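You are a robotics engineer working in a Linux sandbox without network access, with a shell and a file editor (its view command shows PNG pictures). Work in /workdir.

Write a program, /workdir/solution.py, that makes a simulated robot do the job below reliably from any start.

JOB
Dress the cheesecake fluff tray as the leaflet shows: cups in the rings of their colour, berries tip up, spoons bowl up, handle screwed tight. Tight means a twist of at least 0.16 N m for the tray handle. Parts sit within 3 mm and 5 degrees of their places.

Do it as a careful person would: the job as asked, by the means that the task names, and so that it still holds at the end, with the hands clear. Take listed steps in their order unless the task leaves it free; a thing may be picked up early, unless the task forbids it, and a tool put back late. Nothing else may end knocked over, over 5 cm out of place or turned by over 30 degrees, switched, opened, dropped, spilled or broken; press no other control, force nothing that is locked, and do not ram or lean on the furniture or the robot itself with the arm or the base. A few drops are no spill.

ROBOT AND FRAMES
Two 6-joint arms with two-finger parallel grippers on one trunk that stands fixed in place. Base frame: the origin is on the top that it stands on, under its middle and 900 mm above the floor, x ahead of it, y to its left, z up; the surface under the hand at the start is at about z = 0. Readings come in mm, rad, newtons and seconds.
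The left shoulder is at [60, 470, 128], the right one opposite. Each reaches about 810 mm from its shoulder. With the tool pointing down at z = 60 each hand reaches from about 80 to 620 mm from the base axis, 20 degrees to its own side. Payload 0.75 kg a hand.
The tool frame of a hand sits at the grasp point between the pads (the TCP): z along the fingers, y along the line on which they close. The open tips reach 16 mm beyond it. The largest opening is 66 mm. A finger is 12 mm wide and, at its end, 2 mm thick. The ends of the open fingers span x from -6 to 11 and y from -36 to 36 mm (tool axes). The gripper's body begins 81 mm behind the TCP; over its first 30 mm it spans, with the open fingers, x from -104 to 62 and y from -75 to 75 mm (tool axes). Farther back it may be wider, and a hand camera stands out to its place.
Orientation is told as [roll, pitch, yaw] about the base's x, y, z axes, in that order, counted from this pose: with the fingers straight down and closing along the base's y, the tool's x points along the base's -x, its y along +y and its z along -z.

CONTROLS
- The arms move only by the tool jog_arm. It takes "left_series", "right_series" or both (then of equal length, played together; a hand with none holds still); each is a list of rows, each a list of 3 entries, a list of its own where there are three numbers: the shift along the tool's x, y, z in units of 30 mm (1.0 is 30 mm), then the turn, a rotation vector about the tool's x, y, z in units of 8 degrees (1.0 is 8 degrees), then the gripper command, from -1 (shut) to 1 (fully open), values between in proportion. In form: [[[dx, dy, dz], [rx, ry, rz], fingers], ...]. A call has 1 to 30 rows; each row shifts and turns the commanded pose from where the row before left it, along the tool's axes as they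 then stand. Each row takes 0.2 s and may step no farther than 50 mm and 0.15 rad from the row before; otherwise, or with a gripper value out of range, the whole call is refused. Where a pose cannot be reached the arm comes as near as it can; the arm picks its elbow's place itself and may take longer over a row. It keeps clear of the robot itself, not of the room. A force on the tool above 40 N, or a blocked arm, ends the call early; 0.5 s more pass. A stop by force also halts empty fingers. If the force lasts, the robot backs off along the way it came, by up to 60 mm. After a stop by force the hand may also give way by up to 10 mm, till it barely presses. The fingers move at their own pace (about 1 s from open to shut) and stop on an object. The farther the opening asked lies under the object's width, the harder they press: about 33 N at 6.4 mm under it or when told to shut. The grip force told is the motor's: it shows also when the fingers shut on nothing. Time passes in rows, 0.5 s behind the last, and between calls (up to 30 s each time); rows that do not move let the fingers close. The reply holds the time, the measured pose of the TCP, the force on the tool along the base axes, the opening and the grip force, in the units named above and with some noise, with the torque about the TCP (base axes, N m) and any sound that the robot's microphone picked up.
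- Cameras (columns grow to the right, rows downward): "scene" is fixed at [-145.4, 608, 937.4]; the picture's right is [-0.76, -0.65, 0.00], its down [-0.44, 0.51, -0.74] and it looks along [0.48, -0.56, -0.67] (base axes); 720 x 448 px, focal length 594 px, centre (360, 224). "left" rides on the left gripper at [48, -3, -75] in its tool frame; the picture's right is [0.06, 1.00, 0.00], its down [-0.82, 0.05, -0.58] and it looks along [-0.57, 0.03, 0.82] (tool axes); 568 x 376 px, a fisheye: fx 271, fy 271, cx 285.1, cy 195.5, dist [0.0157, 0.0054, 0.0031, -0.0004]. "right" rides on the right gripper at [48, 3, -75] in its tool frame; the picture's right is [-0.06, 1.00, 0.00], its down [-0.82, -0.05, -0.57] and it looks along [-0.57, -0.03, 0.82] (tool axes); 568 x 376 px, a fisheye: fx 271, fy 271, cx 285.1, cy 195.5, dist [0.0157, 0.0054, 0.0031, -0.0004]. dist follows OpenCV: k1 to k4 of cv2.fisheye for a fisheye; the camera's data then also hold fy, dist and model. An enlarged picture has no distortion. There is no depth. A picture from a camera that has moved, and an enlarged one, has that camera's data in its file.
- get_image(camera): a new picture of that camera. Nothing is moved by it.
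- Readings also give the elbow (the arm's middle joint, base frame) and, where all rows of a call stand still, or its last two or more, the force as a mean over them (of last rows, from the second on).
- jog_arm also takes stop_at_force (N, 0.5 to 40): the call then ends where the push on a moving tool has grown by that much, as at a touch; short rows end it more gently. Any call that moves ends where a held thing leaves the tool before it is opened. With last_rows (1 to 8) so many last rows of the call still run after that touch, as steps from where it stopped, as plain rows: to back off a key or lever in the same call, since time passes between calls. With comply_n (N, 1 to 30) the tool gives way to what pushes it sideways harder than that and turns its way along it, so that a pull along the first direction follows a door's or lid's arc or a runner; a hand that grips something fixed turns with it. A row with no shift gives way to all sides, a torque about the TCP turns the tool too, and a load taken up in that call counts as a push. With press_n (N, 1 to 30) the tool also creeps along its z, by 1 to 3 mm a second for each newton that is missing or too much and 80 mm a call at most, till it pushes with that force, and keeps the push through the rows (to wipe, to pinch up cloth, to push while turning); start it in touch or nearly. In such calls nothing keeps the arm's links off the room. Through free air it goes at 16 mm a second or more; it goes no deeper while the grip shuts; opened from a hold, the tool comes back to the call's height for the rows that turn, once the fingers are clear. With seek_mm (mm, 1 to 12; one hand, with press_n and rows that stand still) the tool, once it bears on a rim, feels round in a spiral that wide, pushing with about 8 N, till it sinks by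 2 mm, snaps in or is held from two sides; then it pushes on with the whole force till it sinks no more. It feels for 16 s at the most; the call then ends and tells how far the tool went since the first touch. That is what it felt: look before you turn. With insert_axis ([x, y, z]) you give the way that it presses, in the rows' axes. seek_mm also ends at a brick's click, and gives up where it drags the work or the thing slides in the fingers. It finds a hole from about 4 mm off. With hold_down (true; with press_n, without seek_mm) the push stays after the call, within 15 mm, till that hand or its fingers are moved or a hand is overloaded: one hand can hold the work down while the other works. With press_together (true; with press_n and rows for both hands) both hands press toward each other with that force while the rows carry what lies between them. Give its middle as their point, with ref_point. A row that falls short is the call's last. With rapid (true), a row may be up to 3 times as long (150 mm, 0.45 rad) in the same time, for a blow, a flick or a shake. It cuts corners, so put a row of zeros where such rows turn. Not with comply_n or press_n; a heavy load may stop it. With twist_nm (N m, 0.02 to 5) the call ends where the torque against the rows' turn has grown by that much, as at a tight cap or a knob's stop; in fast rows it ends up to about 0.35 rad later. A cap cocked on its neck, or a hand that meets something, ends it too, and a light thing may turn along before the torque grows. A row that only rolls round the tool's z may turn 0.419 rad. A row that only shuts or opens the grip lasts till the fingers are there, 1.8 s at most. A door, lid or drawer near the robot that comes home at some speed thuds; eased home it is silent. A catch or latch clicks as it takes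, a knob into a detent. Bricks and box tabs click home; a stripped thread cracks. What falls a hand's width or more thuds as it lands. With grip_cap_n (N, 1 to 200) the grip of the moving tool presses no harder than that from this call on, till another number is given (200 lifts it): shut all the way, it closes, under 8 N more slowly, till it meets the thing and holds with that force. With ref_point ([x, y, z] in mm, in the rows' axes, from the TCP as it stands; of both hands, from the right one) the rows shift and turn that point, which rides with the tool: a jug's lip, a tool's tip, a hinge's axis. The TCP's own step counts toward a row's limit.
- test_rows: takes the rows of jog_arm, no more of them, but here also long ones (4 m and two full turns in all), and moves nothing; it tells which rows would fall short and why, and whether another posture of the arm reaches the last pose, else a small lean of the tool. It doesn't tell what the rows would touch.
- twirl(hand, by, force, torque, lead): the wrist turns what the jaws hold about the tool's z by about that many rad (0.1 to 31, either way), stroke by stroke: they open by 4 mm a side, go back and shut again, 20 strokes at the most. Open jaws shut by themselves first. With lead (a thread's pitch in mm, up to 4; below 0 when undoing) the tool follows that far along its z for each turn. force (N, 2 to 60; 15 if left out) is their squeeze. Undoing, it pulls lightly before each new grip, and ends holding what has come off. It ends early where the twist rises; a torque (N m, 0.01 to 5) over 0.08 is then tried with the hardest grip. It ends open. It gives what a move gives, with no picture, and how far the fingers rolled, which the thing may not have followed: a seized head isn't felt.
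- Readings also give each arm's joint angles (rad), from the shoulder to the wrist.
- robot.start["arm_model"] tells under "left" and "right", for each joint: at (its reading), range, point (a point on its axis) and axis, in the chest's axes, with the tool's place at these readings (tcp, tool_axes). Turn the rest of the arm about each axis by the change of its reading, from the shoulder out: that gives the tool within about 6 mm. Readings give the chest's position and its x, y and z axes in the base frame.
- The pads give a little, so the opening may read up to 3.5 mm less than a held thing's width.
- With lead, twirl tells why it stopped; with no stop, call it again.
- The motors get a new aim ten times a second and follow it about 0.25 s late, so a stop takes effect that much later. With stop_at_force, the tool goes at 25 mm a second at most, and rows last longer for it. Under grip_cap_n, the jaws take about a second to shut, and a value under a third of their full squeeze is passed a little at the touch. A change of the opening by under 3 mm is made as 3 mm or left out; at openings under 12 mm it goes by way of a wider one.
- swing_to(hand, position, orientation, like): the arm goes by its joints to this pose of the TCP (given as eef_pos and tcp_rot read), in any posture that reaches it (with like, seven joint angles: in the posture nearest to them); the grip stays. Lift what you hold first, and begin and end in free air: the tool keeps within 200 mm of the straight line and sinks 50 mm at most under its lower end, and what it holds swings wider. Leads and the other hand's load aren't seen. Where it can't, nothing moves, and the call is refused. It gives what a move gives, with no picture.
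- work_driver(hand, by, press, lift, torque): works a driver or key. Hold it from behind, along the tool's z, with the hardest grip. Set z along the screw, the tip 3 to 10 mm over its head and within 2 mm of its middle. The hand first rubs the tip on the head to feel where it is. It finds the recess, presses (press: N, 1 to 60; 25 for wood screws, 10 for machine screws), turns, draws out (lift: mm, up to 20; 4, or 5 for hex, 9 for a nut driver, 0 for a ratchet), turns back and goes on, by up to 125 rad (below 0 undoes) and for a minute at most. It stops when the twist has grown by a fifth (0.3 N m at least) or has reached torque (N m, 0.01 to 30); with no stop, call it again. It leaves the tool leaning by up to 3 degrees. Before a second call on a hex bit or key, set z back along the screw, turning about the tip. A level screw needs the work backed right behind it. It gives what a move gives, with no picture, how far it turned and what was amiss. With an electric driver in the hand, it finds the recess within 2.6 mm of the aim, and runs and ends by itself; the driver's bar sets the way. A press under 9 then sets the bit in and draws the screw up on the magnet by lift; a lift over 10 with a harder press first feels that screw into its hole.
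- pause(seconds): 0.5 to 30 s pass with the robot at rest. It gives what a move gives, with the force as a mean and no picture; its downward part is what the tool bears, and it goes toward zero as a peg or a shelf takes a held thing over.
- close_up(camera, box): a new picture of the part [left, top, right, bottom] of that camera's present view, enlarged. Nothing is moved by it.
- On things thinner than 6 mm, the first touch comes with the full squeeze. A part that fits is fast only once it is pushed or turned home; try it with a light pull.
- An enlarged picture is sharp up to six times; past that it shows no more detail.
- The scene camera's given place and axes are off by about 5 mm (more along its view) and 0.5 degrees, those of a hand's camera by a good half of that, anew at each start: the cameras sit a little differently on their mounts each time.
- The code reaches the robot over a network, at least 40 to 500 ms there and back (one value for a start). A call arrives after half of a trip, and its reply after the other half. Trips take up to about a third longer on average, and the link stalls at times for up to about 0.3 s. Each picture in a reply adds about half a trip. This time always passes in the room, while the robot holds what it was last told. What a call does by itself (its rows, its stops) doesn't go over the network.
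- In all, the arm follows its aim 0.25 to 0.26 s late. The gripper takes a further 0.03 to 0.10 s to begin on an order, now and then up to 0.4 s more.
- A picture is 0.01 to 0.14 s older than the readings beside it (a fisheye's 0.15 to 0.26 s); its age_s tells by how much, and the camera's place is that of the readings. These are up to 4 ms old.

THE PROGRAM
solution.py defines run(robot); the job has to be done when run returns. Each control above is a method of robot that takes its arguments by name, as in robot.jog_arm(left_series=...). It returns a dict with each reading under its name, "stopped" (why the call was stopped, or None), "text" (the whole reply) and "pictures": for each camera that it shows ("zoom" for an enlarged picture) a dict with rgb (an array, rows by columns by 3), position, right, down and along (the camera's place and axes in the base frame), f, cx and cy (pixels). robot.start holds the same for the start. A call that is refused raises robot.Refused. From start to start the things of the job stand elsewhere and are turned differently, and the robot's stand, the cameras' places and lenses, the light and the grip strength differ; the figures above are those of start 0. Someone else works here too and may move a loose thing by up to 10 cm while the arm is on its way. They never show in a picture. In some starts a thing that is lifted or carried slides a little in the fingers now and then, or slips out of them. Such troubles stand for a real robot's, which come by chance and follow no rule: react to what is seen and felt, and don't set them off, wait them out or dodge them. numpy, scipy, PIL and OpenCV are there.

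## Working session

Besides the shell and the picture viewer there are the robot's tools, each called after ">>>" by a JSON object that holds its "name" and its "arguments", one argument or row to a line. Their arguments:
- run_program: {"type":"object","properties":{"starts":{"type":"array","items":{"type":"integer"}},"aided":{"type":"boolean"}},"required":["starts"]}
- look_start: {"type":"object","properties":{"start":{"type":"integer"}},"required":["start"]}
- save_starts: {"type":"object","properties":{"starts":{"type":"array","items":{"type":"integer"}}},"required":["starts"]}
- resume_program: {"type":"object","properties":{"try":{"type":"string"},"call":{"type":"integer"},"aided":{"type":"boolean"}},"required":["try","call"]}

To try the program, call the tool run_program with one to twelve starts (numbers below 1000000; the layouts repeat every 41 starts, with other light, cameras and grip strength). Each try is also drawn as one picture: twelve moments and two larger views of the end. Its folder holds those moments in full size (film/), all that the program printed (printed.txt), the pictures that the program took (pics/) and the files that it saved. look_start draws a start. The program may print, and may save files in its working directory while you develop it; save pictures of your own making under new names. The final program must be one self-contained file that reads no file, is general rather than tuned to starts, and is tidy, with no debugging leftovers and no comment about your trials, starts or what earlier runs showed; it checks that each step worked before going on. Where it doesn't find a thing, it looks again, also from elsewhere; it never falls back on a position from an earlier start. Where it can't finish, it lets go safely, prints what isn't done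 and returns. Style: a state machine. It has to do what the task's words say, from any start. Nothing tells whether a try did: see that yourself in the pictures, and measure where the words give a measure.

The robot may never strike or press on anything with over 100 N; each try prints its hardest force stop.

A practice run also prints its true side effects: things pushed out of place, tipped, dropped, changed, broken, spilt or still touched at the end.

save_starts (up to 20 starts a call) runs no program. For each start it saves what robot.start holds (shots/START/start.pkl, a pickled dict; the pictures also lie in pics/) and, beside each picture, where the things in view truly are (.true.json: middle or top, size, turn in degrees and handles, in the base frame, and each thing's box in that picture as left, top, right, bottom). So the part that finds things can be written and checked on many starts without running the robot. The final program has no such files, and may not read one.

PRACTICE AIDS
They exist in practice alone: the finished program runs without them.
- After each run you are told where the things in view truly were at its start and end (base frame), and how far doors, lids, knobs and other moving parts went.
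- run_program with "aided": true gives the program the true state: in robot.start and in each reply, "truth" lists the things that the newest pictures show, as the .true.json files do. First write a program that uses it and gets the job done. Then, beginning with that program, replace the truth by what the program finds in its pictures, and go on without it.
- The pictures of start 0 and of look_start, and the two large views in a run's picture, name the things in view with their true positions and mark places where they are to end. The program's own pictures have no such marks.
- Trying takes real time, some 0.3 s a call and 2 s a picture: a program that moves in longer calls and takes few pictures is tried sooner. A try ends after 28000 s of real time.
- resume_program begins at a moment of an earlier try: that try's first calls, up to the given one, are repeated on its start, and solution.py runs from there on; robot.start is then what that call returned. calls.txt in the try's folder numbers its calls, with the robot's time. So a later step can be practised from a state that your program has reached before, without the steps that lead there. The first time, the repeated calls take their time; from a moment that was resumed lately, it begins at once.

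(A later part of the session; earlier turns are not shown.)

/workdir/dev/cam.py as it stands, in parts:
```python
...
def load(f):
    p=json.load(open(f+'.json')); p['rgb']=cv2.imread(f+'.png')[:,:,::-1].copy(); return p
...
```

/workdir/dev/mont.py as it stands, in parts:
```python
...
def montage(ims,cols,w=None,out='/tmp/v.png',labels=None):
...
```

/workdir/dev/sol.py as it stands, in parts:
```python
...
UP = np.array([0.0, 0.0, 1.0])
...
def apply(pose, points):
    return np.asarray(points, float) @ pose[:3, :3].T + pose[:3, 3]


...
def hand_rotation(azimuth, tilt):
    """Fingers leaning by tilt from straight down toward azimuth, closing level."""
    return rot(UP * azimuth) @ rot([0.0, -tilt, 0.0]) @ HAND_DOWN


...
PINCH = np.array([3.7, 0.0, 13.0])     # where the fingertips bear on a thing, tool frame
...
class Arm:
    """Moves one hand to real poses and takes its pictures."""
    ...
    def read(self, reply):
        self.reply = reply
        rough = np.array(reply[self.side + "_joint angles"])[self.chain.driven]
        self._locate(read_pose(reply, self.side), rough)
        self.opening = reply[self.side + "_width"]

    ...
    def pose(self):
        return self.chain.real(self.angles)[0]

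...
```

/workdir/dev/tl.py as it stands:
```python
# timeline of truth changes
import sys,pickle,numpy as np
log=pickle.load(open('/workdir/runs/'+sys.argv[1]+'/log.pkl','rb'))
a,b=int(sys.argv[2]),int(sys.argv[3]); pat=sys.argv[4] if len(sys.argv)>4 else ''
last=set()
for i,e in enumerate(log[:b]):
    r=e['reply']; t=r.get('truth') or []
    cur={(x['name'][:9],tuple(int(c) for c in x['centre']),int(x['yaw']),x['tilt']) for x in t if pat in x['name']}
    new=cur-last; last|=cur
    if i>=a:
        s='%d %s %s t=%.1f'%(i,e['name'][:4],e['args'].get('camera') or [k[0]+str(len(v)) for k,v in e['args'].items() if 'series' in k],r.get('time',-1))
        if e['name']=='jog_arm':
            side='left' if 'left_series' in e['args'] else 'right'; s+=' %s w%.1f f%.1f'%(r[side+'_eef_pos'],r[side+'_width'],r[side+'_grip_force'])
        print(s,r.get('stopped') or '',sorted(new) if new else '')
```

>>> {"name": "run_program", "arguments": {
  "starts": [4,1,3,5,6,7,10,11],
  "aided": true
}}

```text
start 4: the program ran to its end; ended at 530 s after 260 calls; force stops 0; side effects: dessert handle is still touched; picture: runs/020_start4/film.png
truly, at the start (base frame, mm): round serving tray middle [325.0, -10.0, 87.0], turned -90.0 degrees; vanilla fluff cup middle [430.0, 310.0, 98.0], turned -90.0 degrees; strawberry fluff cup middle [335.0, 205.0, 98.0], turned -90.0 degrees; cocoa fluff cup middle [240.0, 310.0, 98.0], turned -90.0 degrees; vanilla fluff cup middle [240.0, 205.0, 98.0], turned -90.0 degrees; strawberry fluff cup middle [335.0, 310.0, 98.0], turned -90.0 degrees; cocoa fluff cup middle [430.0, 205.0, 98.0], turned -90.0 degrees; tasting spoon middle [435.0, -194.0, 116.0], turned -90.0 degrees; tasting spoon middle [435.0, -228.0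, 116.0], turned -90.0 degrees; tasting spoon middle [435.0, -262.0, 116.0], turned -90.0 degrees; tasting spoon middle [435.0, -296.0, 116.0], turned -90.0 degrees; tasting spoon middle [435.0, -330.0, 116.0], turned -90.0 degrees; tasting spoon middle [435.0, -364.0, 116.0], turned -90.0 degrees; garnish berry middle [345.0, -210.0, 81.0], turned -90.0 degrees; garnish berry middle [346.0, -272.0, 81.0], turned -20.0 degrees; garnish berry middle [345.0, -333.0, 81.0], turned 50.0 degrees
truly, at the end (base frame, mm): round serving tray middle [325.0, -10.0, 87.0], turned -90.0 degrees; vanilla fluff cup middle [325.0, 71.0, 107.0], turned -123.0 degrees; strawberry fluff cup middle [395.0, -51.0, 107.0], turned -104.0 degrees; cocoa fluff cup middle [394.0, 30.0, 107.0], turned -105.0 degrees; vanilla fluff cup middle [325.0, -91.0, 107.0], turned -98.0 degrees; strawberry fluff cup middle [255.0, 31.0, 107.0], turned -126.0 degrees; cocoa fluff cup middle [256.0, -50.0, 107.0], turned -124.0 degrees; tasting spoon middle [268.0, -100.0, 133.0], turned -92.0 degrees; tasting spoon middle [372.0, -100.0, 133.0], turned -91.0 degrees; tasting spoon middle [216.0, -10.0, 133.0], turned -92.0 degrees; tasting spoon middle [426.0, -10.0, 134.0], turned -90.0 degrees; tasting spoon middle [272.0, 81.0, 134.0], turned -89.0 degrees; tasting spoon middle [376.0, 81.0, 134.0], turned -90.0 degrees; garnish berry middle [327.0, 70.0, 150.0], turned -10.0 degrees; garnish berry middle [395.0, 31.0, 150.0], turned 2.0 degrees; garnish berry middle [255.0, -49.0, 150.0], turned 72.0 degrees
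r 10 True 1.0 l 9 True 1.5 cup 0 SLID 48 [-0.91  1.72 -7.34] 2
berry 1 SLID 201 [  25.91 -240.29  -76.87] 0
berry 2 SLID 214 [ -48.07 -302.81  -44.82] 0
  [223] STOPPED stopped in row 5 (right hand): the held thing left the tool; the commanded pose is now the measured one
berry 3 TROUBLE 223 stopped in row 5 (right hand): the held  hand [ 283.62 -269.84  217.81]
   lies None
berry 4 SLID 239 [  90.32 -283.68  -46.04] 0

start 1: the program ran to its end; ended at 137 s after 76 calls; force stops 0; side effects: none; picture: runs/020_start1/film.png
truly, at the start (base frame, mm): round serving tray middle [325.0, -10.0, 87.0], turned -90.0 degrees; vanilla fluff cup middle [430.0, 310.0, 98.0], turned -90.0 degrees; strawberry fluff cup middle [335.0, 205.0, 98.0], turned -90.0 degrees; cocoa fluff cup middle [240.0, 310.0, 98.0], turned -90.0 degrees; vanilla fluff cup middle [240.0, 205.0, 98.0], turned -90.0 degrees; strawberry fluff cup middle [335.0, 310.0, 98.0], turned -90.0 degrees; cocoa fluff cup middle [430.0, 205.0, 98.0], turned -90.0 degrees; tasting spoon middle [435.0, -194.0, 116.0], turned -90.0 degrees; tasting spoon middle [435.0, -228.0, 116.0], turned -90.0 degrees; tasting spoon middle [435.0, -262.0, 116.0], turned -90.0 degrees; tasting spoon middle [435.0, -296.0, 116.0], turned -90.0 degrees; tasting spoon middle [435.0, -330.0, 116.0], turned -90.0 degrees; garnish berry middle [345.0, -211.0, 81.0], turned -90.0 degrees; garnish berry middle [345.0, -272.0, 81.0], turned -20.0 degrees; garnish berry middle [345.0, -334.0, 81.0], turned 50.0 degrees; garnish berry middle [282.0, -210.0, 81.0], turned 120.0 degrees
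truly, at the end (base frame, mm): round serving tray middle [325.0, -10.0, 87.0], turned -90.0 degrees; vanilla fluff cup middle [430.0, 310.0, 98.0], turned -90.0 degrees; strawberry fluff cup middle [395.0, -51.0, 107.0], turned -103.0 degrees; cocoa fluff cup middle [240.0, 310.0, 98.0], turned -90.0 degrees; vanilla fluff cup middle [326.0, -90.0, 107.0], turned -98.0 degrees; strawberry fluff cup middle [335.0, 310.0, 98.0], turned -90.0 degrees; cocoa fluff cup middle [257.0, -50.0, 107.0], turned -123.0 degrees; tasting spoon middle [435.0, -194.0, 116.0], turned -90.0 degrees; tasting spoon middle [435.0, -228.0, 116.0], turned -90.0 degrees; tasting spoon middle [435.0, -262.0, 116.0], turned -90.0 degrees; tasting spoon middle [435.0, -296.0, 116.0], turned -90.0 degrees; tasting spoon middle [435.0, -330.0, 116.0], turned -90.0 degrees; tasting spoon middle [435.0, -364.0, 116.0], turned -90.0 degrees; garnish berry middle [345.0, -211.0, 81.0], turned -90.0 degrees; garnish berry middle [345.0, -272.0, 81.0], turned -20.0 degrees; garnish berry middle [345.0, -334.0, 81.0], turned 50.0 degrees
r 9 True 1.7 l 10 True 2.4 cup 3 TROUBLE 76 no route hand [394.43 -51.19 170.03]
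ENDED 76 Trouble('no route')

start 3: the program ran to its end; ended at 579 s after 284 calls; force stops 0; side effects: dessert handle is still touched; picture: runs/020_start3/film.png
truly, at the start (base frame, mm): round serving tray middle [325.0, -10.0, 87.0], turned -90.0 degrees; vanilla fluff cup middle [430.0, 310.0, 98.0], turned -90.0 degrees; strawberry fluff cup middle [335.0, 205.0, 98.0], turned -90.0 degrees; cocoa fluff cup middle [240.0, 310.0, 98.0], turned -90.0 degrees; vanilla fluff cup middle [240.0, 205.0, 98.0], turned -90.0 degrees; strawberry fluff cup middle [335.0, 310.0, 98.0], turned -90.0 degrees; cocoa fluff cup middle [430.0, 205.0, 98.0], turned -90.0 degrees; tasting spoon middle [435.0, -194.0, 116.0], turned -90.0 degrees; tasting spoon middle [435.0, -228.0, 116.0], turned -90.0 degrees; tasting spoon middle [435.0, -262.0, 116.0], turned -90.0 degrees; tasting spoon middle [435.0, -296.0, 116.0], turned -90.0 degrees; tasting spoon middle [435.0, -330.0, 116.0], turned -90.0 degrees; tasting spoon middle [435.0, -364.0, 116.0], turned -90.0 degrees; garnish berry middle [345.0, -211.0, 81.0], turned -90.0 degrees; garnish berry middle [345.0, -272.0, 81.0], turned -20.0 degrees; garnish berry middle [345.0, -334.0, 81.0], turned 50.0 degrees
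truly, at the end (base frame, mm): round serving tray middle [325.0, -11.0, 87.0], turned -90.0 degrees; vanilla fluff cup middle [326.0, 70.0, 107.0], turned -124.0 degrees; strawberry fluff cup middle [395.0, -50.0, 107.0], turned -104.0 degrees; cocoa fluff cup middle [395.0, 30.0, 107.0], turned -101.0 degrees; vanilla fluff cup middle [326.0, -91.0, 107.0], turned -98.0 degrees; strawberry fluff cup middle [256.0, 30.0, 107.0], turned -126.0 degrees; cocoa fluff cup middle [256.0, -50.0, 107.0], turned -124.0 degrees; tasting spoon middle [279.0, -100.0, 133.0], turned -89.0 degrees; tasting spoon middle [377.0, -99.0, 134.0], turned -89.0 degrees; tasting spoon middle [221.0, -11.0, 134.0], turned -91.0 degrees; tasting spoon middle [426.0, -10.0, 134.0], turned -90.0 degrees; tasting spoon middle [272.0, 81.0, 134.0], turned -91.0 degrees; tasting spoon middle [375.0, 80.0, 134.0], turned -90.0 degrees; garnish berry middle [327.0, 69.0, 150.0], turned -11.0 degrees; garnish berry middle [394.0, 30.0, 150.0], turned 3.0 degrees; garnish berry middle [255.0, -49.0, 150.0], turned 74.0 degrees
r 10 True 1.3 l 10 True 1.4 cup 0 SLID 54 [-0.17  0.32 -5.36] 2
berry 0 SLID 209 [ 1.02 -1.84 -3.1 ] 1
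berry 2 SLID 236 [-0.35  0.   -2.68] 1
  [271] STOPPED stopped in row 7 (right hand): the held thing left the tool; the commanded pose is now the measured one
berry 5 TROUBLE 271 stopped in row 7 (right hand): the held  hand [ 287.8  -301.25  194.23]
   lies None

start 5: the program ran to its end; ended at 148 s after 74 calls; force stops 0; side effects: none; picture: runs/020_start5/film.png
truly, at the start (base frame, mm): round serving tray middle [325.0, -10.0, 87.0], turned -90.0 degrees; vanilla fluff cup middle [430.0, 310.0, 98.0], turned -90.0 degrees; strawberry fluff cup middle [335.0, 205.0, 98.0], turned -90.0 degrees; cocoa fluff cup middle [240.0, 310.0, 98.0], turned -90.0 degrees; vanilla fluff cup middle [240.0, 205.0, 98.0], turned -90.0 degrees; strawberry fluff cup middle [335.0, 310.0, 98.0], turned -90.0 degrees; cocoa fluff cup middle [430.0, 205.0, 98.0], turned -90.0 degrees; tasting spoon middle [435.0, -194.0, 116.0], turned -90.0 degrees; tasting spoon middle [435.0, -228.0, 116.0], turned -90.0 degrees; tasting spoon middle [435.0, -262.0, 116.0], turned -90.0 degrees; tasting spoon middle [435.0, -296.0, 116.0], turned -90.0 degrees; tasting spoon middle [435.0, -330.0, 116.0], turned -90.0 degrees; tasting spoon middle [435.0, -364.0, 116.0], turned -90.0 degrees; garnish berry middle [345.0, -211.0, 81.0], turned -90.0 degrees; garnish berry middle [345.0, -272.0, 81.0], turned -20.0 degrees; garnish berry middle [345.0, -334.0, 81.0], turned 50.0 degrees
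truly, at the end (base frame, mm): round serving tray middle [325.0, -10.0, 87.0], turned -90.0 degrees; vanilla fluff cup middle [430.0, 310.0, 98.0], turned -90.0 degrees; strawberry fluff cup middle [395.0, -51.0, 107.0], turned -103.0 degrees; cocoa fluff cup middle [240.0, 310.0, 98.0], turned -90.0 degrees; vanilla fluff cup middle [325.0, -90.0, 107.0], turned -99.0 degrees; strawberry fluff cup middle [335.0, 310.0, 98.0], turned -90.0 degrees; cocoa fluff cup middle [256.0, -50.0, 107.0], turned -123.0 degrees; tasting spoon middle [435.0, -194.0, 116.0], turned -90.0 degrees; tasting spoon middle [435.0, -228.0, 116.0], turned -90.0 degrees; tasting spoon middle [435.0, -262.0, 116.0], turned -90.0 degrees; tasting spoon middle [435.0, -296.0, 116.0], turned -90.0 degrees; tasting spoon middle [435.0, -330.0, 116.0], turned -90.0 degrees; tasting spoon middle [435.0, -364.0, 116.0], turned -90.0 degrees; garnish berry middle [345.0, -211.0, 81.0], turned -90.0 degrees; garnish berry middle [345.0, -272.0, 81.0], turned -20.0 degrees; garnish berry middle [345.0, -334.0, 81.0], turned 50.0 degrees
r 10 True 1.7 l 9 True 1.1 cup 3 TROUBLE 74 no route hand [395.09 -50.18 168.06]
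ENDED 74 Trouble('no route')

start 6: the program ran to its end; ended at 556 s after 283 calls; force stops 0; side effects: dessert handle is still touched; picture: runs/020_start6/film.png
truly, at the start (base frame, mm): round serving tray middle [325.0, -10.0, 87.0], turned -90.0 degrees; vanilla fluff cup middle [430.0, 310.0, 98.0], turned -90.0 degrees; strawberry fluff cup middle [335.0, 205.0, 98.0], turned -90.0 degrees; cocoa fluff cup middle [240.0, 310.0, 98.0], turned -90.0 degrees; vanilla fluff cup middle [240.0, 205.0, 98.0], turned -90.0 degrees; strawberry fluff cup middle [335.0, 310.0, 98.0], turned -90.0 degrees; cocoa fluff cup middle [430.0, 205.0, 98.0], turned -90.0 degrees; tasting spoon middle [435.0, -194.0, 116.0], turned -90.0 degrees; tasting spoon middle [435.0, -228.0, 116.0], turned -90.0 degrees; tasting spoon middle [435.0, -262.0, 116.0], turned -90.0 degrees; tasting spoon middle [435.0, -296.0, 116.0], turned -90.0 degrees; tasting spoon middle [435.0, -330.0, 116.0], turned -90.0 degrees; tasting spoon middle [435.0, -364.0, 116.0], turned -90.0 degrees; garnish berry middle [345.0, -211.0, 81.0], turned -90.0 degrees; garnish berry middle [345.0, -272.0, 81.0], turned -20.0 degrees; garnish berry middle [345.0, -334.0, 81.0], turned 50.0 degrees
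truly, at the end (base frame, mm): round serving tray middle [325.0, -10.0, 87.0], turned -90.0 degrees; vanilla fluff cup middle [325.0, 69.0, 107.0], turned -124.0 degrees; strawberry fluff cup middle [394.0, -51.0, 107.0], turned -104.0 degrees; cocoa fluff cup middle [393.0, 30.0, 107.0], turned -101.0 degrees; vanilla fluff cup middle [326.0, -90.0, 107.0], turned -99.0 degrees; strawberry fluff cup middle [256.0, 30.0, 107.0], turned -127.0 degrees; cocoa fluff cup middle [256.0, -50.0, 107.0], turned -124.0 degrees; tasting spoon middle [268.0, -100.0, 133.0], turned -90.0 degrees; tasting spoon middle [377.0, -98.0, 134.0], turned -91.0 degrees; tasting spoon middle [216.0, -10.0, 133.0], turned -92.0 degrees; tasting spoon middle [424.0, -10.0, 133.0], turned -90.0 degrees; tasting spoon middle [273.0, 81.0, 134.0], turned -92.0 degrees; tasting spoon middle [377.0, 80.0, 134.0], turned -91.0 degrees; garnish berry middle [326.0, 71.0, 150.0], turned -14.0 degrees; garnish berry middle [395.0, 32.0, 150.0], turned 3.0 degrees; garnish berry middle [255.0, -51.0, 150.0], turned 77.0 degrees
r 9 True 1.4 l 9 True 1.0

start 7: the program ran to its end; ended at 572 s after 269 calls; force stops 0; side effects: none; picture: runs/020_start7/film.png
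truly, at the start (base frame, mm): round serving tray middle [325.0, 40.0, 87.0], turned -90.0 degrees; vanilla fluff cup middle [430.0, 360.0, 98.0], turned -90.0 degrees; strawberry fluff cup middle [335.0, 255.0, 98.0], turned -90.0 degrees; cocoa fluff cup middle [240.0, 360.0, 98.0], turned -90.0 degrees; vanilla fluff cup middle [240.0, 255.0, 98.0], turned -90.0 degrees; strawberry fluff cup middle [335.0, 360.0, 98.0], turned -90.0 degrees; cocoa fluff cup middle [430.0, 255.0, 98.0], turned -90.0 degrees; tasting spoon middle [435.0, -144.0, 116.0], turned -90.0 degrees; tasting spoon middle [435.0, -178.0, 116.0], turned -90.0 degrees; tasting spoon middle [435.0, -212.0, 116.0], turned -90.0 degrees; tasting spoon middle [435.0, -246.0, 116.0], turned -90.0 degrees; tasting spoon middle [435.0, -280.0, 116.0], turned -90.0 degrees; tasting spoon middle [435.0, -314.0, 116.0], turned -90.0 degrees; garnish berry middle [345.0, -161.0, 81.0], turned -90.0 degrees; garnish berry middle [346.0, -222.0, 81.0], turned -20.0 degrees; garnish berry middle [345.0, -284.0, 81.0], turned 50.0 degrees
truly, at the end (base frame, mm): round serving tray middle [325.0, 40.0, 87.0], turned -90.0 degrees; vanilla fluff cup middle [326.0, 120.0, 107.0], turned -126.0 degrees; strawberry fluff cup middle [394.0, -1.0, 107.0], turned -107.0 degrees; cocoa fluff cup middle [394.0, 81.0, 107.0], turned -106.0 degrees; vanilla fluff cup middle [325.0, -41.0, 107.0], turned -103.0 degrees; strawberry fluff cup middle [256.0, 79.0, 107.0], turned -132.0 degrees; cocoa fluff cup middle [255.0, -1.0, 107.0], turned -128.0 degrees; tasting spoon middle [273.0, -48.0, 134.0], turned -89.0 degrees; tasting spoon middle [377.0, -49.0, 134.0], turned -91.0 degrees; tasting spoon middle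 [220.0, 41.0, 134.0], turned -90.0 degrees; tasting spoon middle [429.0, 41.0, 134.0], turned -90.0 degrees; tasting spoon middle [273.0, 132.0, 134.0], turned -95.0 degrees; tasting spoon middle [376.0, 131.0, 134.0], turned -92.0 degrees; garnish berry middle [325.0, 120.0, 150.0], turned -80.0 degrees; garnish berry middle [396.0, 78.0, 150.0], turned 6.0 degrees; garnish berry middle [254.0, 1.0, 150.0], turned 76.0 degrees
r 7 True 0.9 l 10 True 1.6 spoon 5 SLID 189 [-0.88  1.15 -3.25] 2
handle TROUBLE 269 no route hand [324.76 -39.48 184.93]
ENDED 269 Trouble('no route')

start 10: the program ran to its end; ended at 551 s after 273 calls; force stops 0; side effects: dessert handle is still touched; picture: runs/020_start10/film.png
truly, at the start (base frame, mm): round serving tray middle [325.0, -10.0, 87.0], turned -90.0 degrees; vanilla fluff cup middle [430.0, 310.0, 98.0], turned -90.0 degrees; strawberry fluff cup middle [335.0, 205.0, 98.0], turned -90.0 degrees; cocoa fluff cup middle [240.0, 310.0, 98.0], turned -90.0 degrees; vanilla fluff cup middle [240.0, 205.0, 98.0], turned -90.0 degrees; strawberry fluff cup middle [335.0, 310.0, 98.0], turned -90.0 degrees; cocoa fluff cup middle [430.0, 205.0, 98.0], turned -90.0 degrees; tasting spoon middle [435.0, -194.0, 116.0], turned -90.0 degrees; tasting spoon middle [435.0, -228.0, 116.0], turned -90.0 degrees; tasting spoon middle [435.0, -262.0, 116.0], turned -90.0 degrees; tasting spoon middle [435.0, -296.0, 116.0], turned -90.0 degrees; tasting spoon middle [435.0, -330.0, 116.0], turned -90.0 degrees; tasting spoon middle [435.0, -364.0, 116.0], turned -90.0 degrees; garnish berry middle [345.0, -211.0, 81.0], turned -90.0 degrees; garnish berry middle [345.0, -272.0, 81.0], turned -20.0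 degrees; garnish berry middle [345.0, -334.0, 81.0], turned 50.0 degrees
truly, at the end (base frame, mm): round serving tray middle [325.0, -10.0, 87.0], turned -90.0 degrees; vanilla fluff cup middle [324.0, 70.0, 107.0], turned -123.0 degrees; strawberry fluff cup middle [395.0, -51.0, 107.0], turned -103.0 degrees; cocoa fluff cup middle [395.0, 29.0, 107.0], turned -101.0 degrees; vanilla fluff cup middle [326.0, -90.0, 107.0], turned -98.0 degrees; strawberry fluff cup middle [256.0, 31.0, 107.0], turned -125.0 degrees; cocoa fluff cup middle [256.0, -50.0, 107.0], turned -124.0 degrees; tasting spoon middle [269.0, -99.0, 134.0], turned -97.0 degrees; tasting spoon middle [377.0, -98.0, 134.0], turned -90.0 degrees; tasting spoon middle [221.0, -8.0, 134.0], turned -97.0 degrees; tasting spoon middle [424.0, -10.0, 133.0], turned -90.0 degrees; tasting spoon middle [273.0, 82.0, 134.0], turned -90.0 degrees; garnish berry middle [326.0, 70.0, 150.0], turned -12.0 degrees; garnish berry middle [397.0, 29.0, 150.0], turned 2.0 degrees; garnish berry middle [253.0, -51.0, 150.0], turned 73.0 degrees; garnish berry middle [256.0, 31.0, 150.0], turned 165.0 degrees
r 9 True 1.2 l 10 True 1.6 cup 5 MOVED 98 [430. 310.  64.] ([397.0, 260.0, 98.0], -98.0, 0)

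start 11: the program ran to its end; ended at 544 s after 256 calls; force stops 0; side effects: none; picture: runs/020_start11/film.png
truly, at the start (base frame, mm): round serving tray middle [325.0, 40.0, 87.0], turned -90.0 degrees; vanilla fluff cup middle [430.0, 360.0, 98.0], turned -90.0 degrees; strawberry fluff cup middle [335.0, 255.0, 98.0], turned -90.0 degrees; cocoa fluff cup middle [240.0, 360.0, 98.0], turned -90.0 degrees; vanilla fluff cup middle [240.0, 255.0, 98.0], turned -90.0 degrees; strawberry fluff cup middle [335.0, 360.0, 98.0], turned -90.0 degrees; cocoa fluff cup middle [430.0, 255.0, 98.0], turned -90.0 degrees; tasting spoon middle [435.0, -144.0, 116.0], turned -90.0 degrees; tasting spoon middle [435.0, -178.0, 116.0], turned -90.0 degrees; tasting spoon middle [435.0, -212.0, 116.0], turned -90.0 degrees; tasting spoon middle [435.0, -246.0, 116.0], turned -90.0 degrees; tasting spoon middle [435.0, -280.0, 116.0], turned -90.0 degrees; tasting spoon middle [435.0, -314.0, 116.0], turned -90.0 degrees; garnish berry middle [345.0, -161.0, 81.0], turned -90.0 degrees; garnish berry middle [346.0, -222.0, 81.0], turned -20.0 degrees; garnish berry middle [345.0, -284.0, 81.0], turned 50.0 degrees
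truly, at the end (base frame, mm): round serving tray middle [325.0, 40.0, 87.0], turned -90.0 degrees; vanilla fluff cup middle [326.0, 119.0, 107.0], turned -126.0 degrees; strawberry fluff cup middle [395.0, -1.0, 107.0], turned -107.0 degrees; cocoa fluff cup middle [395.0, 79.0, 107.0], turned -109.0 degrees; vanilla fluff cup middle [326.0, -41.0, 107.0], turned -102.0 degrees; strawberry fluff cup middle [256.0, 79.0, 107.0], turned -132.0 degrees; cocoa fluff cup middle [257.0, -1.0, 107.0], turned -127.0 degrees; tasting spoon middle [268.0, -50.0, 133.0], turned -91.0 degrees; tasting spoon middle [372.0, -50.0, 133.0], turned -91.0 degrees; tasting spoon middle [218.0, 40.0, 134.0], turned -91.0 degrees; tasting spoon middle [428.0, 39.0, 134.0], turned -91.0 degrees; tasting spoon middle [272.0, 130.0, 134.0], turned -91.0 degrees; tasting spoon middle [376.0, 131.0, 134.0], turned -91.0 degrees; garnish berry middle [324.0, 120.0, 150.0], turned -79.0 degrees; garnish berry middle [394.0, 81.0, 150.0], turned 6.0 degrees; garnish berry middle [255.0, 0.0, 150.0], turned 78.0 degrees
r 8 True 0.8 l 9 True 1.3 handle TROUBLE 256 no route hand [324.26 -39.6  180.88]
ENDED 256 Trouble('no route')
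```

```bash
cd /workdir && cat > dev/sp.py <<'E'
import sys,pickle,numpy as np
for run in sys.argv[1:]:
    log=pickle.load(open('/workdir/runs/'+run+'/log.pkl','rb'))
    dy=[t for t in log[0]['reply']['truth'] if 'tray' in t['name']][0]['centre'][1]+10
    print(run)
    for sl in [(377,80),(273,80),(429,-10),(221,-10),(377,-100),(273,-100)]:
        last=None; out=[]; opened=False
        for i,e in enumerate(log):
            r=e['reply']
            for t in r.get('truth') or []:
                if 'spoon' in t['name'] and np.hypot(t['centre'][0]-sl[0],t['centre'][1]-sl[1]-dy)<10 and t['centre'][2]<140:
                    cur=(int(t['centre'][0]-sl[0]),int(t['centre'][1]-sl[1]-dy),int(t['centre'][2]),int(t['yaw']),t['tilt'])
                    if last is None or cur[4]!=last[4] or abs(cur[3]-last[3])>1 or len(out)<3: out.append('%d(t%d,w%d):%d,%d,%d y%d t%d'%((i,r.get('time',0),r.get('right_width',-1))+cur)); last=cur
        print('  ',sl,' | '.join(out[:8]))
E
python3 dev/sp.py 020_start6 020_start3 020_start10 020_start11 019_start8 019_start9
```

```text
020_start6
   (377, 80) 125(t236,w1):1,0,134 y-91 t1 | 126(t238,w30):0,0,134 y-91 t1 | 127(t240,w30):0,0,134 y-91 t1 | 131(t249,w1):0,0,134 y-91 t0
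   (273, 80) 136(t262,w1):1,1,134 y-91 t2 | 137(t264,w30):0,1,134 y-91 t2 | 138(t266,w30):0,1,134 y-91 t2
   (429, -10) 150(t290,w1):0,0,136 y-91 t1 | 151(t292,w30):-5,0,133 y-90 t9 | 152(t294,w30):-5,0,133 y-90 t9
   (221, -10) 162(t315,w1):0,1,134 y-91 t2 | 163(t317,w30):-5,0,133 y-93 t8 | 164(t318,w30):-5,0,133 y-93 t8 | 198(t385,w38):-5,0,133 y-92 t9
   (377, -100) 172(t336,w1):0,0,138 y-91 t1 | 173(t338,w30):0,2,134 y-91 t4 | 174(t340,w30):0,2,134 y-91 t4
   (273, -100) 182(t356,w1):-1,0,135 y-91 t1 | 183(t358,w30):-5,0,133 y-90 t9 | 184(t359,w30):-5,0,133 y-90 t9
020_start3
   (377, 80) 131(t254,w1):-1,0,135 y-91 t2 | 132(t256,w30):-2,0,134 y-90 t2 | 133(t258,w30):-2,0,134 y-90 t2
   (273, 80) 142(t281,w1):0,0,134 y-91 t2 | 143(t284,w30):-1,1,134 y-91 t2 | 144(t285,w30):-1,1,134 y-91 t2
   (429, -10) 154(t309,w1):-1,1,137 y-91 t2 | 155(t311,w30):-3,0,134 y-90 t4 | 156(t312,w30):-3,0,134 y-90 t4
   (221, -10) 163(t331,w1):-1,0,137 y-91 t1 | 164(t333,w30):0,-1,134 y-91 t0 | 165(t335,w30):0,-1,134 y-91 t0
   (377, -100) 179(t360,w1):-1,1,134 y-89 t2 | 180(t362,w29):0,1,134 y-89 t2 | 181(t364,w29):0,1,134 y-89 t2
   (273, -100) 192(t384,w1):-1,0,137 y-90 t1 | 193(t386,w30):6,0,133 y-89 t8 | 194(t388,w30):6,0,133 y-89 t8
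020_start10
   (377, 80) 123(t238,w1):0,0,136 y-91 t1 | 124(t240,w30):-5,0,133 y-92 t8 | 125(t241,w30):-5,0,133 y-92 t8 | 136(t266,w1):-5,0,133 y-92 t9
   (273, 80) 136(t266,w1):0,0,137 y-90 t1 | 137(t269,w30):0,2,134 y-90 t3 | 138(t270,w30):0,2,134 y-90 t3
   (429, -10) 146(t291,w1):1,0,136 y-91 t1 | 147(t293,w30):-5,0,133 y-90 t9 | 148(t294,w30):-5,0,133 y-90 t9
   (221, -10) 158(t316,w1):1,0,136 y-90 t1 | 159(t318,w30):0,2,134 y-96 t3 | 160(t320,w30):0,2,134 y-96 t3 | 200(t393,w38):0,2,134 y-96 t4
   (377, -100) 170(t339,w1):0,0,135 y-90 t1 | 171(t341,w30):0,2,134 y-90 t3 | 172(t343,w30):0,2,134 y-90 t3 | 182(t361,w1):0,2,134 y-90 t4
   (273, -100) 182(t361,w1):-1,1,137 y-90 t1 | 183(t363,w30):-4,1,134 y-98 t6 | 184(t365,w30):-4,1,134 y-98 t6
020_start11
   (377, 80) 119(t246,w1):-1,1,134 y-90 t2 | 120(t247,w29):-1,1,134 y-91 t2 | 121(t249,w29):-1,1,134 y-91 t2
   (273, 80) 133(t277,w1):-1,0,135 y-91 t0 | 134(t278,w30):-1,0,134 y-91 t0 | 135(t280,w30):-1,0,134 y-91 t0
   (429, -10) 147(t306,w1):-2,1,135 y-91 t2 | 148(t308,w29):-2,0,134 y-91 t1 | 149(t310,w29):-2,0,134 y-91 t1 | 174(t361,w1):-1,-1,134 y-91 t0
   (221, -10) 158(t332,w1):-1,0,136 y-91 t1 | 159(t334,w30):-3,0,134 y-91 t3 | 160(t336,w30):-3,0,134 y-91 t3
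   (377, -100) 174(t361,w1):-2,1,137 y-91 t1 | 175(t363,w29):-5,0,133 y-91 t8 | 176(t365,w29):-5,0,133 y-91 t8 | 236(t500,w26):-5,0,133 y-91 t9
   (273, -100) 186(t384,w1):0,0,135 y-91 t1 | 187(t386,w30):-5,0,133 y-91 t8 | 188(t388,w30):-5,0,133 y-91 t8 | 231(t487,w38):-5,0,133 y-91 t9
019_start8
   (377, 80) 185(t303,w1):-1,1,134 y-90 t1 | 186(t306,w29):-1,0,134 y-90 t0 | 187(t307,w29):-1,0,134 y-90 t0
   (273, 80) 206(t339,w1):0,1,134 y-90 t1 | 207(t341,w29):0,1,134 y-90 t1 | 208(t343,w29):0,1,134 y-90 t1
   (429, -10) 227(t374,w1):0,1,135 y-89 t1 | 228(t375,w30):0,1,134 y-90 t2 | 229(t377,w30):0,1,134 y-90 t2 | 332(t539,w37):0,1,134 y-90 t1 | 349(t570,w25):0,1,134 y-90 t2 | 351(t572,w37):0,1,134 y-90 t1 | 410(t677,w28):0,1,134 y-90 t2
   (221, -10) 249(t409,w1):0,1,134 y-89 t1 | 250(t411,w29):0,1,134 y-89 t2 | 251(t412,w29):0,1,134 y-89 t2
   (377, -100) 270(t440,w1):0,1,134 y-90 t1 | 271(t442,w29):0,1,134 y-90 t2 | 272(t444,w29):0,1,134 y-90 t2
   (273, -100) 293(t474,w1):0,1,134 y-89 t1 | 294(t476,w29):0,1,134 y-89 t2 | 295(t478,w29):0,1,134 y-89 t2
019_start9
   (377, 80) 181(t251,w1):-2,0,136 y-91 t1 | 182(t253,w30):-1,1,134 y-91 t1 | 183(t254,w30):-1,1,134 y-91 t1
   (273, 80) 200(t279,w1):-1,1,134 y-91 t1 | 201(t280,w30):-1,1,134 y-91 t1 | 202(t282,w30):-1,1,134 y-91 t1
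   (429, -10) 222(t308,w1):-2,0,134 y-91 t1 | 223(t310,w30):-1,1,134 y-91 t1 | 224(t311,w30):-1,1,134 y-91 t1
   (221, -10) 242(t335,w1):-1,0,137 y-91 t1 | 243(t337,w30):-3,0,134 y-91 t3 | 244(t338,w30):-3,0,134 y-91 t3
   (377, -100) 266(t363,w1):-1,1,134 y-90 t1 | 267(t365,w30):-1,0,134 y-90 t0 | 268(t366,w30):-1,0,134 y-90 t0
   (273, -100) 287(t389,w1):0,1,135 y-91 t2 | 288(t391,w30):-1,1,134 y-91 t2 | 289(t392,w30):-1,1,134 y-91 t2
```

```bash
cd /workdir && cat > dev/kv.py <<'E'
# kv.py COLS WIDTH tagpattern runs... : montage of kept pictures
import sys,pickle,re,numpy as np
sys.path.insert(0,'/workdir/dev'); from mont import montage
ims=[];labels=[]
for run in sys.argv[4:]:
    log=pickle.load(open('/workdir/runs/'+run+'/log.pkl','rb')); kept,cal=pickle.load(open('/workdir/runs/'+run+'/kept.pkl','rb'))
    for k in kept:
        if re.fullmatch(sys.argv[3],k['tag']):
            for n in ([k['n'],k['n']+1] if k['tag']=='dropped' else [k['n']]):
                ims.append(list(log[n]['reply']['pictures'].values())[0]['rgb'][...,::-1]); labels.append('%s %d %s'%(run[9:],n,k['tag']))
montage(ims,int(sys.argv[1]),int(sys.argv[2]),labels=labels)
E
python3 dev/kv.py 3 600 'dropped|moved' 020_start3 020_start4 020_start10; python3 dev/tl.py 020_start3 262 276 berry | cut -c1-220;  python3 dev/tl.py 020_start4 216 228 berry | cut -c1-220; python3 dev/tl.py 020_start4 42 52 vanil | cut -c1-220; python3 dev/tl.py 020_start3 44 56 vanil | cut -c1-220
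```

```text
262 jog_ ['r3'] t=529.8 [257.5, -55.1, 164.9] w37.8 f0.2  
263 jog_ ['r5'] t=531.5 [257.3, -55.7, 201.4] w37.8 f0.0  
264 jog_ ['r3'] t=533.0 [257.5, -55.6, 202.5] w41.8 f0.0  
265 jog_ ['r20'] t=537.9 [295.1, -356.1, 136.3] w41.8 f0.1  
266 jog_ ['r7'] t=540.0 [286.8, -336.8, 96.4] w41.8 f0.1  
267 jog_ ['r2'] t=541.1 [285.2, -337.5, 94.8] w41.8 f0.1  
268 jog_ ['r2'] t=542.2 [286.6, -338.5, 95.0] w41.8 f0.0  
269 jog_ ['r3'] t=544.5 [287.4, -338.9, 94.5] w27.1 f4.2  
270 jog_ ['r6'] t=546.4 [286.9, -338.8, 124.9] w27.1 f4.4  
271 jog_ ['r24'] t=549.4 [288.7, -307.0, 210.7] w0.0 f4.4 stopped in row 7 (right hand): the held thing left the tool; the commanded pose is now the measured one 
272 paus [] t=554.0  
273 jog_ ['r3'] t=556.1 [288.7, -307.2, 210.7] w65.7 f0.1  
274 jog_ ['r15'] t=559.8 [242.4, -336.3, 279.6] w65.7 f0.0  
275 get_ right t=-1.0  
216 jog_ ['r3'] t=434.4 [395.1, 21.7, 157.6] w38.0 f0.1  [('garnish b', (395, 31, 150), 2, 0)]
217 jog_ ['r5'] t=436.0 [395.3, 22.8, 194.9] w38.0 f0.0  
218 jog_ ['r3'] t=437.4 [395.2, 23.3, 195.6] w42.0 f0.0  
219 jog_ ['r20'] t=442.2 [265.0, -270.8, 135.0] w42.0 f0.1  
220 jog_ ['r7'] t=444.2 [282.5, -278.3, 94.4] w42.0 f0.2  
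221 jog_ ['r3'] t=446.4 [283.0, -279.2, 92.7] w25.5 f3.0  
222 jog_ ['r6'] t=448.2 [282.5, -277.5, 123.6] w25.5 f3.5  
223 jog_ ['r25'] t=450.6 [280.8, -274.7, 230.1] w1.3 f0.0 stopped in row 5 (right hand): the held thing left the tool; the commanded pose is now the measured one 
224 paus [] t=455.2  
225 jog_ ['r3'] t=457.2 [280.7, -274.6, 229.8] w66.0 f0.0  
226 jog_ ['r15'] t=461.0 [238.5, -312.3, 276.1] w66.0 f0.0  
227 get_ right t=-1.0  
42 get_ left t=-1.0  
43 jog_ ['l9'] t=81.1 [229.8, 228.0, 175.3] w66.0 f0.1  
44 jog_ ['l7'] t=83.2 [241.3, 210.5, 123.4] w66.0 f0.0  
45 jog_ ['l3'] t=84.6 [241.0, 210.3, 123.0] w54.5 f22.9  
46 jog_ ['l3'] t=85.8 [241.9, 211.7, 140.6] w54.5 f22.2  [('vanilla f', (241, 207, 115), -90, 0)]
47 jog_ ['l18'] t=90.1 [325.8, -83.7, 177.6] w54.5 f22.8  [('vanilla f', (323, -89, 145), -98, 2)]
48 jog_ ['l5'] t=91.8 [326.5, -85.1, 145.8] w54.5 f22.7  [('vanilla f', (324, -89, 113), -98, 2)]
49 jog_ ['l5'] t=93.4 [328.1, -86.6, 139.1] w54.5 f22.2  [('vanilla f', (325, -92, 107), -98, 1)]
50 jog_ ['l3'] t=96.1 [328.3, -86.5, 139.2] w66.0 f0.0  [('vanilla f', (325, -91, 107), -98, 0)]
51 jog_ ['l6'] t=97.9 [326.8, -84.2, 181.1] w66.0 f0.1  
44 jog_ ['l7'] t=86.9 [237.5, 208.5, 125.7] w66.0 f0.0  
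45 jog_ ['l2'] t=88.0 [235.8, 206.4, 127.6] w66.0 f0.1  
46 jog_ ['l2'] t=89.2 [236.4, 208.2, 126.9] w66.0 f0.0  
47 jog_ ['l3'] t=90.7 [236.3, 208.4, 127.3] w54.3 f33.2  
48 jog_ ['l3'] t=92.0 [234.3, 209.0, 144.7] w54.3 f32.9  [('vanilla f', (239, 207, 114), -90, 1)]
49 jog_ ['l18'] t=96.4 [323.0, -85.5, 177.5] w54.3 f32.8  [('vanilla f', (326, -89, 142), -98, 2)]
50 jog_ ['l5'] t=98.1 [323.1, -84.4, 151.4] w54.3 f32.4  [('vanilla f', (325, -88, 116), -99, 2)]
51 jog_ ['l2'] t=99.4 [323.3, -85.5, 150.5] w54.3 f32.6  [('vanilla f', (326, -89, 115), -99, 2)]
52 jog_ ['l2'] t=100.5 [322.2, -85.6, 148.5] w54.3 f32.9  [('vanilla f', (325, -89, 113), -99, 2)]
53 jog_ ['l2'] t=101.6 [322.9, -87.2, 152.8] w54.3 f32.8  [('vanilla f', (325, -91, 118), -98, 2)]
54 jog_ ['l2'] t=102.7 [322.9, -87.1, 152.1] w54.3 f32.8  [('vanilla f', (325, -91, 117), -98, 2)]
55 jog_ ['l5'] t=104.4 [324.5, -87.3, 141.8] w54.3 f33.0  [('vanilla f', (327, -91, 107), -98, 1)]
```

View /tmp/v.png

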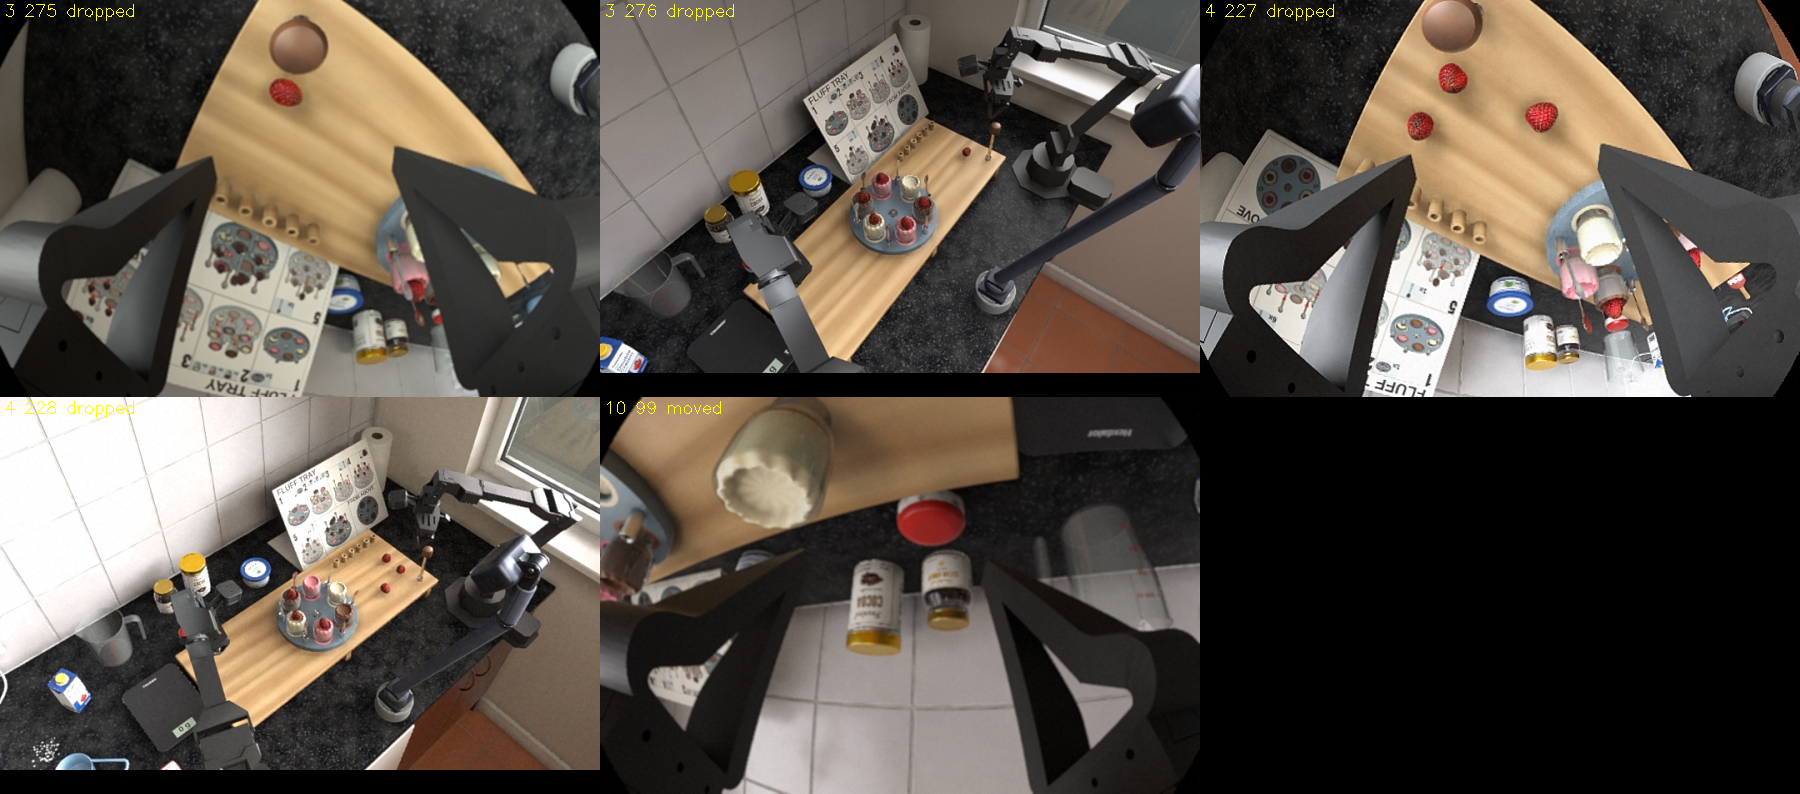

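```bash
cd /workdir && cat > dev/sl.py <<'E'
import sys,pickle,numpy as np
sys.path.insert(0,'/workdir/dev'); from sol import *
np.set_printoptions(precision=0,suppress=True)
for run in sys.argv[1:]:
    log=pickle.load(open('/workdir/runs/'+run+'/log.pkl','rb')); kept,cal=pickle.load(open('/workdir/runs/'+run+'/kept.pkl','rb'))
    print(run)
    for side in ('left','right'):
        class Rb: start=log[0]['reply']
        a=Arm(Rb,side); a.chain.errors=cal[side]; seq=[]
        for i,e in enumerate(log):
            if e['name']!='jog_arm' or side+'_series' not in e['args']: continue
            r=e['reply']; a.read(r)
            if r[side+'_grip_force']>2 and a.opening>0.5:
                p=apply(a.pose,PINCH); T=[t for t in r['truth'] if 'tray' not in t['name']]
                t=min(T,key=lambda t:np.linalg.norm(t['centre']-p+(UP*10 if side=='left' else 0)))
                if np.linalg.norm(t['centre']-p)<28: seq.append((t['name'][:5],(t['centre']-p)@a.pose[:3,:3]@hand_rotation(0,np.arccos(-a.pose[2,2])).T,t['tilt']))
            elif seq:
                d=np.array([s[1] for s in seq]); d-=d[0]
                if np.abs(d[:-1]).max(initial=0)>2.2: print('  ',i,seq[0][0],' '.join('%s t%d'%(x,s[2]) for x,s in zip(d,seq)))
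                seq=[]
E
python3 dev/sl.py 020_start3 020_start4 020_start6 020_start7 020_start10 020_start11 019_start4 019_start8 019_start9 | cut -c1-250
```

```text
020_start3
   56 vanil [0. 0. 0.] t0 [-0.  1. -1.] t1 [-1.  0. -6.] t2 [-1. -0. -6.] t2 [-1.  1. -6.] t2 [-1.  1. -6.] t2 [-1. -0. -5.] t2 [-1. -0. -5.] t2 [-1.  1. -5.] t1
   211 garni [0. 0. 0.] t0 [-0.  0. -1.] t0 [ 0.  1. -2.] t1 [-0.  1. -2.] t1 [-0.  1. -2.] t1 [-0.  1. -2.] t1 [ 0.  0. -2.] t1 [-1.  1. -2.] t1 [-0.  1. -2.] t0
020_start4
   50 vanil [0. 0. 0.] t0 [-1.  0. -1.] t0 [-1. -1. -8.] t2 [-2. -0. -8.] t2 [-1. -2. -8.] t1
   73 straw [0. 0. 0.] t0 [-0. -0. -1.] t1 [-1. -1. -2.] t0 [-1. -0. -2.] t1 [-2. -0. -2.] t1 [-1. -0. -2.] t1
   83 cocoa [0. 0. 0.] t0 [ 0.  0. -1.] t0 [-0. -1. -2.] t1 [-1. -2. -2.] t1 [-1. -1. -2.] t0
   94 straw [0. 0. 0.] t0 [-0.  0. -1.] t0 [-2. -0. -1.] t0 [-1.  0. -0.] t1 [-2.  0. -1.] t1 [-2. -0. -1.] t1 [-1.  0. -0.] t1
   120 tasti [0. 0. 0.] t2 [-0. -0.  0.] t2 [ 1.  0. -2.] t1 [ 1. -0. -3.] t1 [ 0. -0. -2.] t2 [ 0.  0. -2.] t2 [ 1. -0. -2.] t1
   131 tasti [0. 0. 0.] t2 [ 1.  0. -0.] t1 [ 0.  1. -3.] t2 [ 0.  1. -2.] t2 [ 0.  1. -2.] t1
   144 tasti [0. 0. 0.] t2 [ 1.  0. -0.] t2 [ 0.  1. -2.] t1 [ 1.  1. -1.] t2 [ 0. -0. -1.] t1 [ 0.  0. -2.] t1 [ 1.  0. -1.] t2 [ 1.  0. -1.] t1 [ 0. -0. -2.] t1
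020_start6
   126 tasti [0. 0. 0.] t2 [ 0.  1. -1.] t2 [-0. -0. -2.] t1 [ 0. -1. -2.] t1 [ 0. -0. -3.] t1 [ 0. -0. -2.] t1
   137 tasti [0. 0. 0.] t2 [ 0.  0. -0.] t2 [-0. -1. -3.] t2 [ 0. -1. -2.] t2 [ 0. -0. -2.] t2 [-0. -1. -1.] t2
   151 tasti [0. 0. 0.] t2 [-0.  1. -0.] t2 [-0. -0. -2.] t1 [-1. -1. -2.] t1 [-1. -0. -2.] t2 [-1. -1. -1.] t1 [-1. -1. -2.] t1 [ 0. -1. -2.] t1
   198 garni [0. 0. 0.] t0 [ 0. -0.  0.] t0 [ 1. -2. -3.] t1 [ 1. -1. -2.] t1 [ 0. -2. -3.] t1 [ 1. -1. -2.] t1 [ 0. -2. -2.] t1 [ 1. -2. -2.] t1 [-0. -2. -1.] t1
   229 garni [0. 0. 0.] t0 [-0. -1. -0.] t0 [ 0. -1. -2.] t1 [-0. -0. -2.] t1 [ 0. -1. -2.] t1 [ 0. -2. -3.] t1 [ 1. -1. -2.] t1 [ 0. -0. -3.] t1 [ 0. -0. -2.] t1 [ 0. -1. -2.] t1
020_start7
   191 tasti [0. 0. 0.] t2 [ 1. -0. -3.] t3 [ 2.  0. -3.] t3 [ 2. -0. -4.] t2 [ 2. -0. -3.] t2 [ 1.  0. -4.] t2 [ 2.  0. -2.] t3
020_start10
020_start11
019_start4
   150 straw [0. 0. 0.] t0 [-0.  0. -1.] t0 [-4.  0.  0.] t11 [-9.  1. 18.] t58 [-9.  1. 21.] t72 [-9. -0. 21.] t72 [-10.   0.  21.] t72 [-10.   1.  22.] t72 [-10.   1.  22.] t73 [-10.   1.  22.] t73 [-11.   0.  25.] t77
   321 garni [0. 0. 0.] t0 [-0. -1. -1.] t0 [-2.  0. -2.] t0 [-1.  1. -2.] t0 [-2.  1. -2.] t0
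   357 garni [0. 0. 0.] t1 [-0. -0. -0.] t1 [-1.  0. -2.] t0 [-1.  0. -2.] t1 [-1. -0. -2.] t1 [-1.  1. -2.] t1 [-1.  1. -2.] t1 [-1.  0. -1.] t0
019_start8
   122 cocoa [0. 0. 0.] t0 [-0. -0.  0.] t0 [-0. -1. -2.] t1 [-1. -1. -2.] t1 [-1. -0. -2.] t0
019_start9
   91 cocoa [0. 0. 0.] t0 [-0. -1. -0.] t1 [-2. -0. -5.] t2 [-2. -0. -5.] t2 [-3. -0. -4.] t1
   182 tasti [0. 0. 0.] t2 [ 0. -0. -1.] t2 [-0. -0. -2.] t1 [-0. -0. -2.] t1 [ 0. -1. -2.] t1 [-0. -0. -2.] t1
   201 tasti [0. 0. 0.] t2 [ 1.  0. -1.] t1 [ 1. -0. -2.] t2 [ 0.  0. -2.] t2 [ 1. -0. -2.] t1
   243 tasti [0. 0. 0.] t2 [-0.  0.  0.] t2 [ 0.  0. -1.] t2 [ 0.  0. -3.] t2 [ 0. -0. -2.] t1
```

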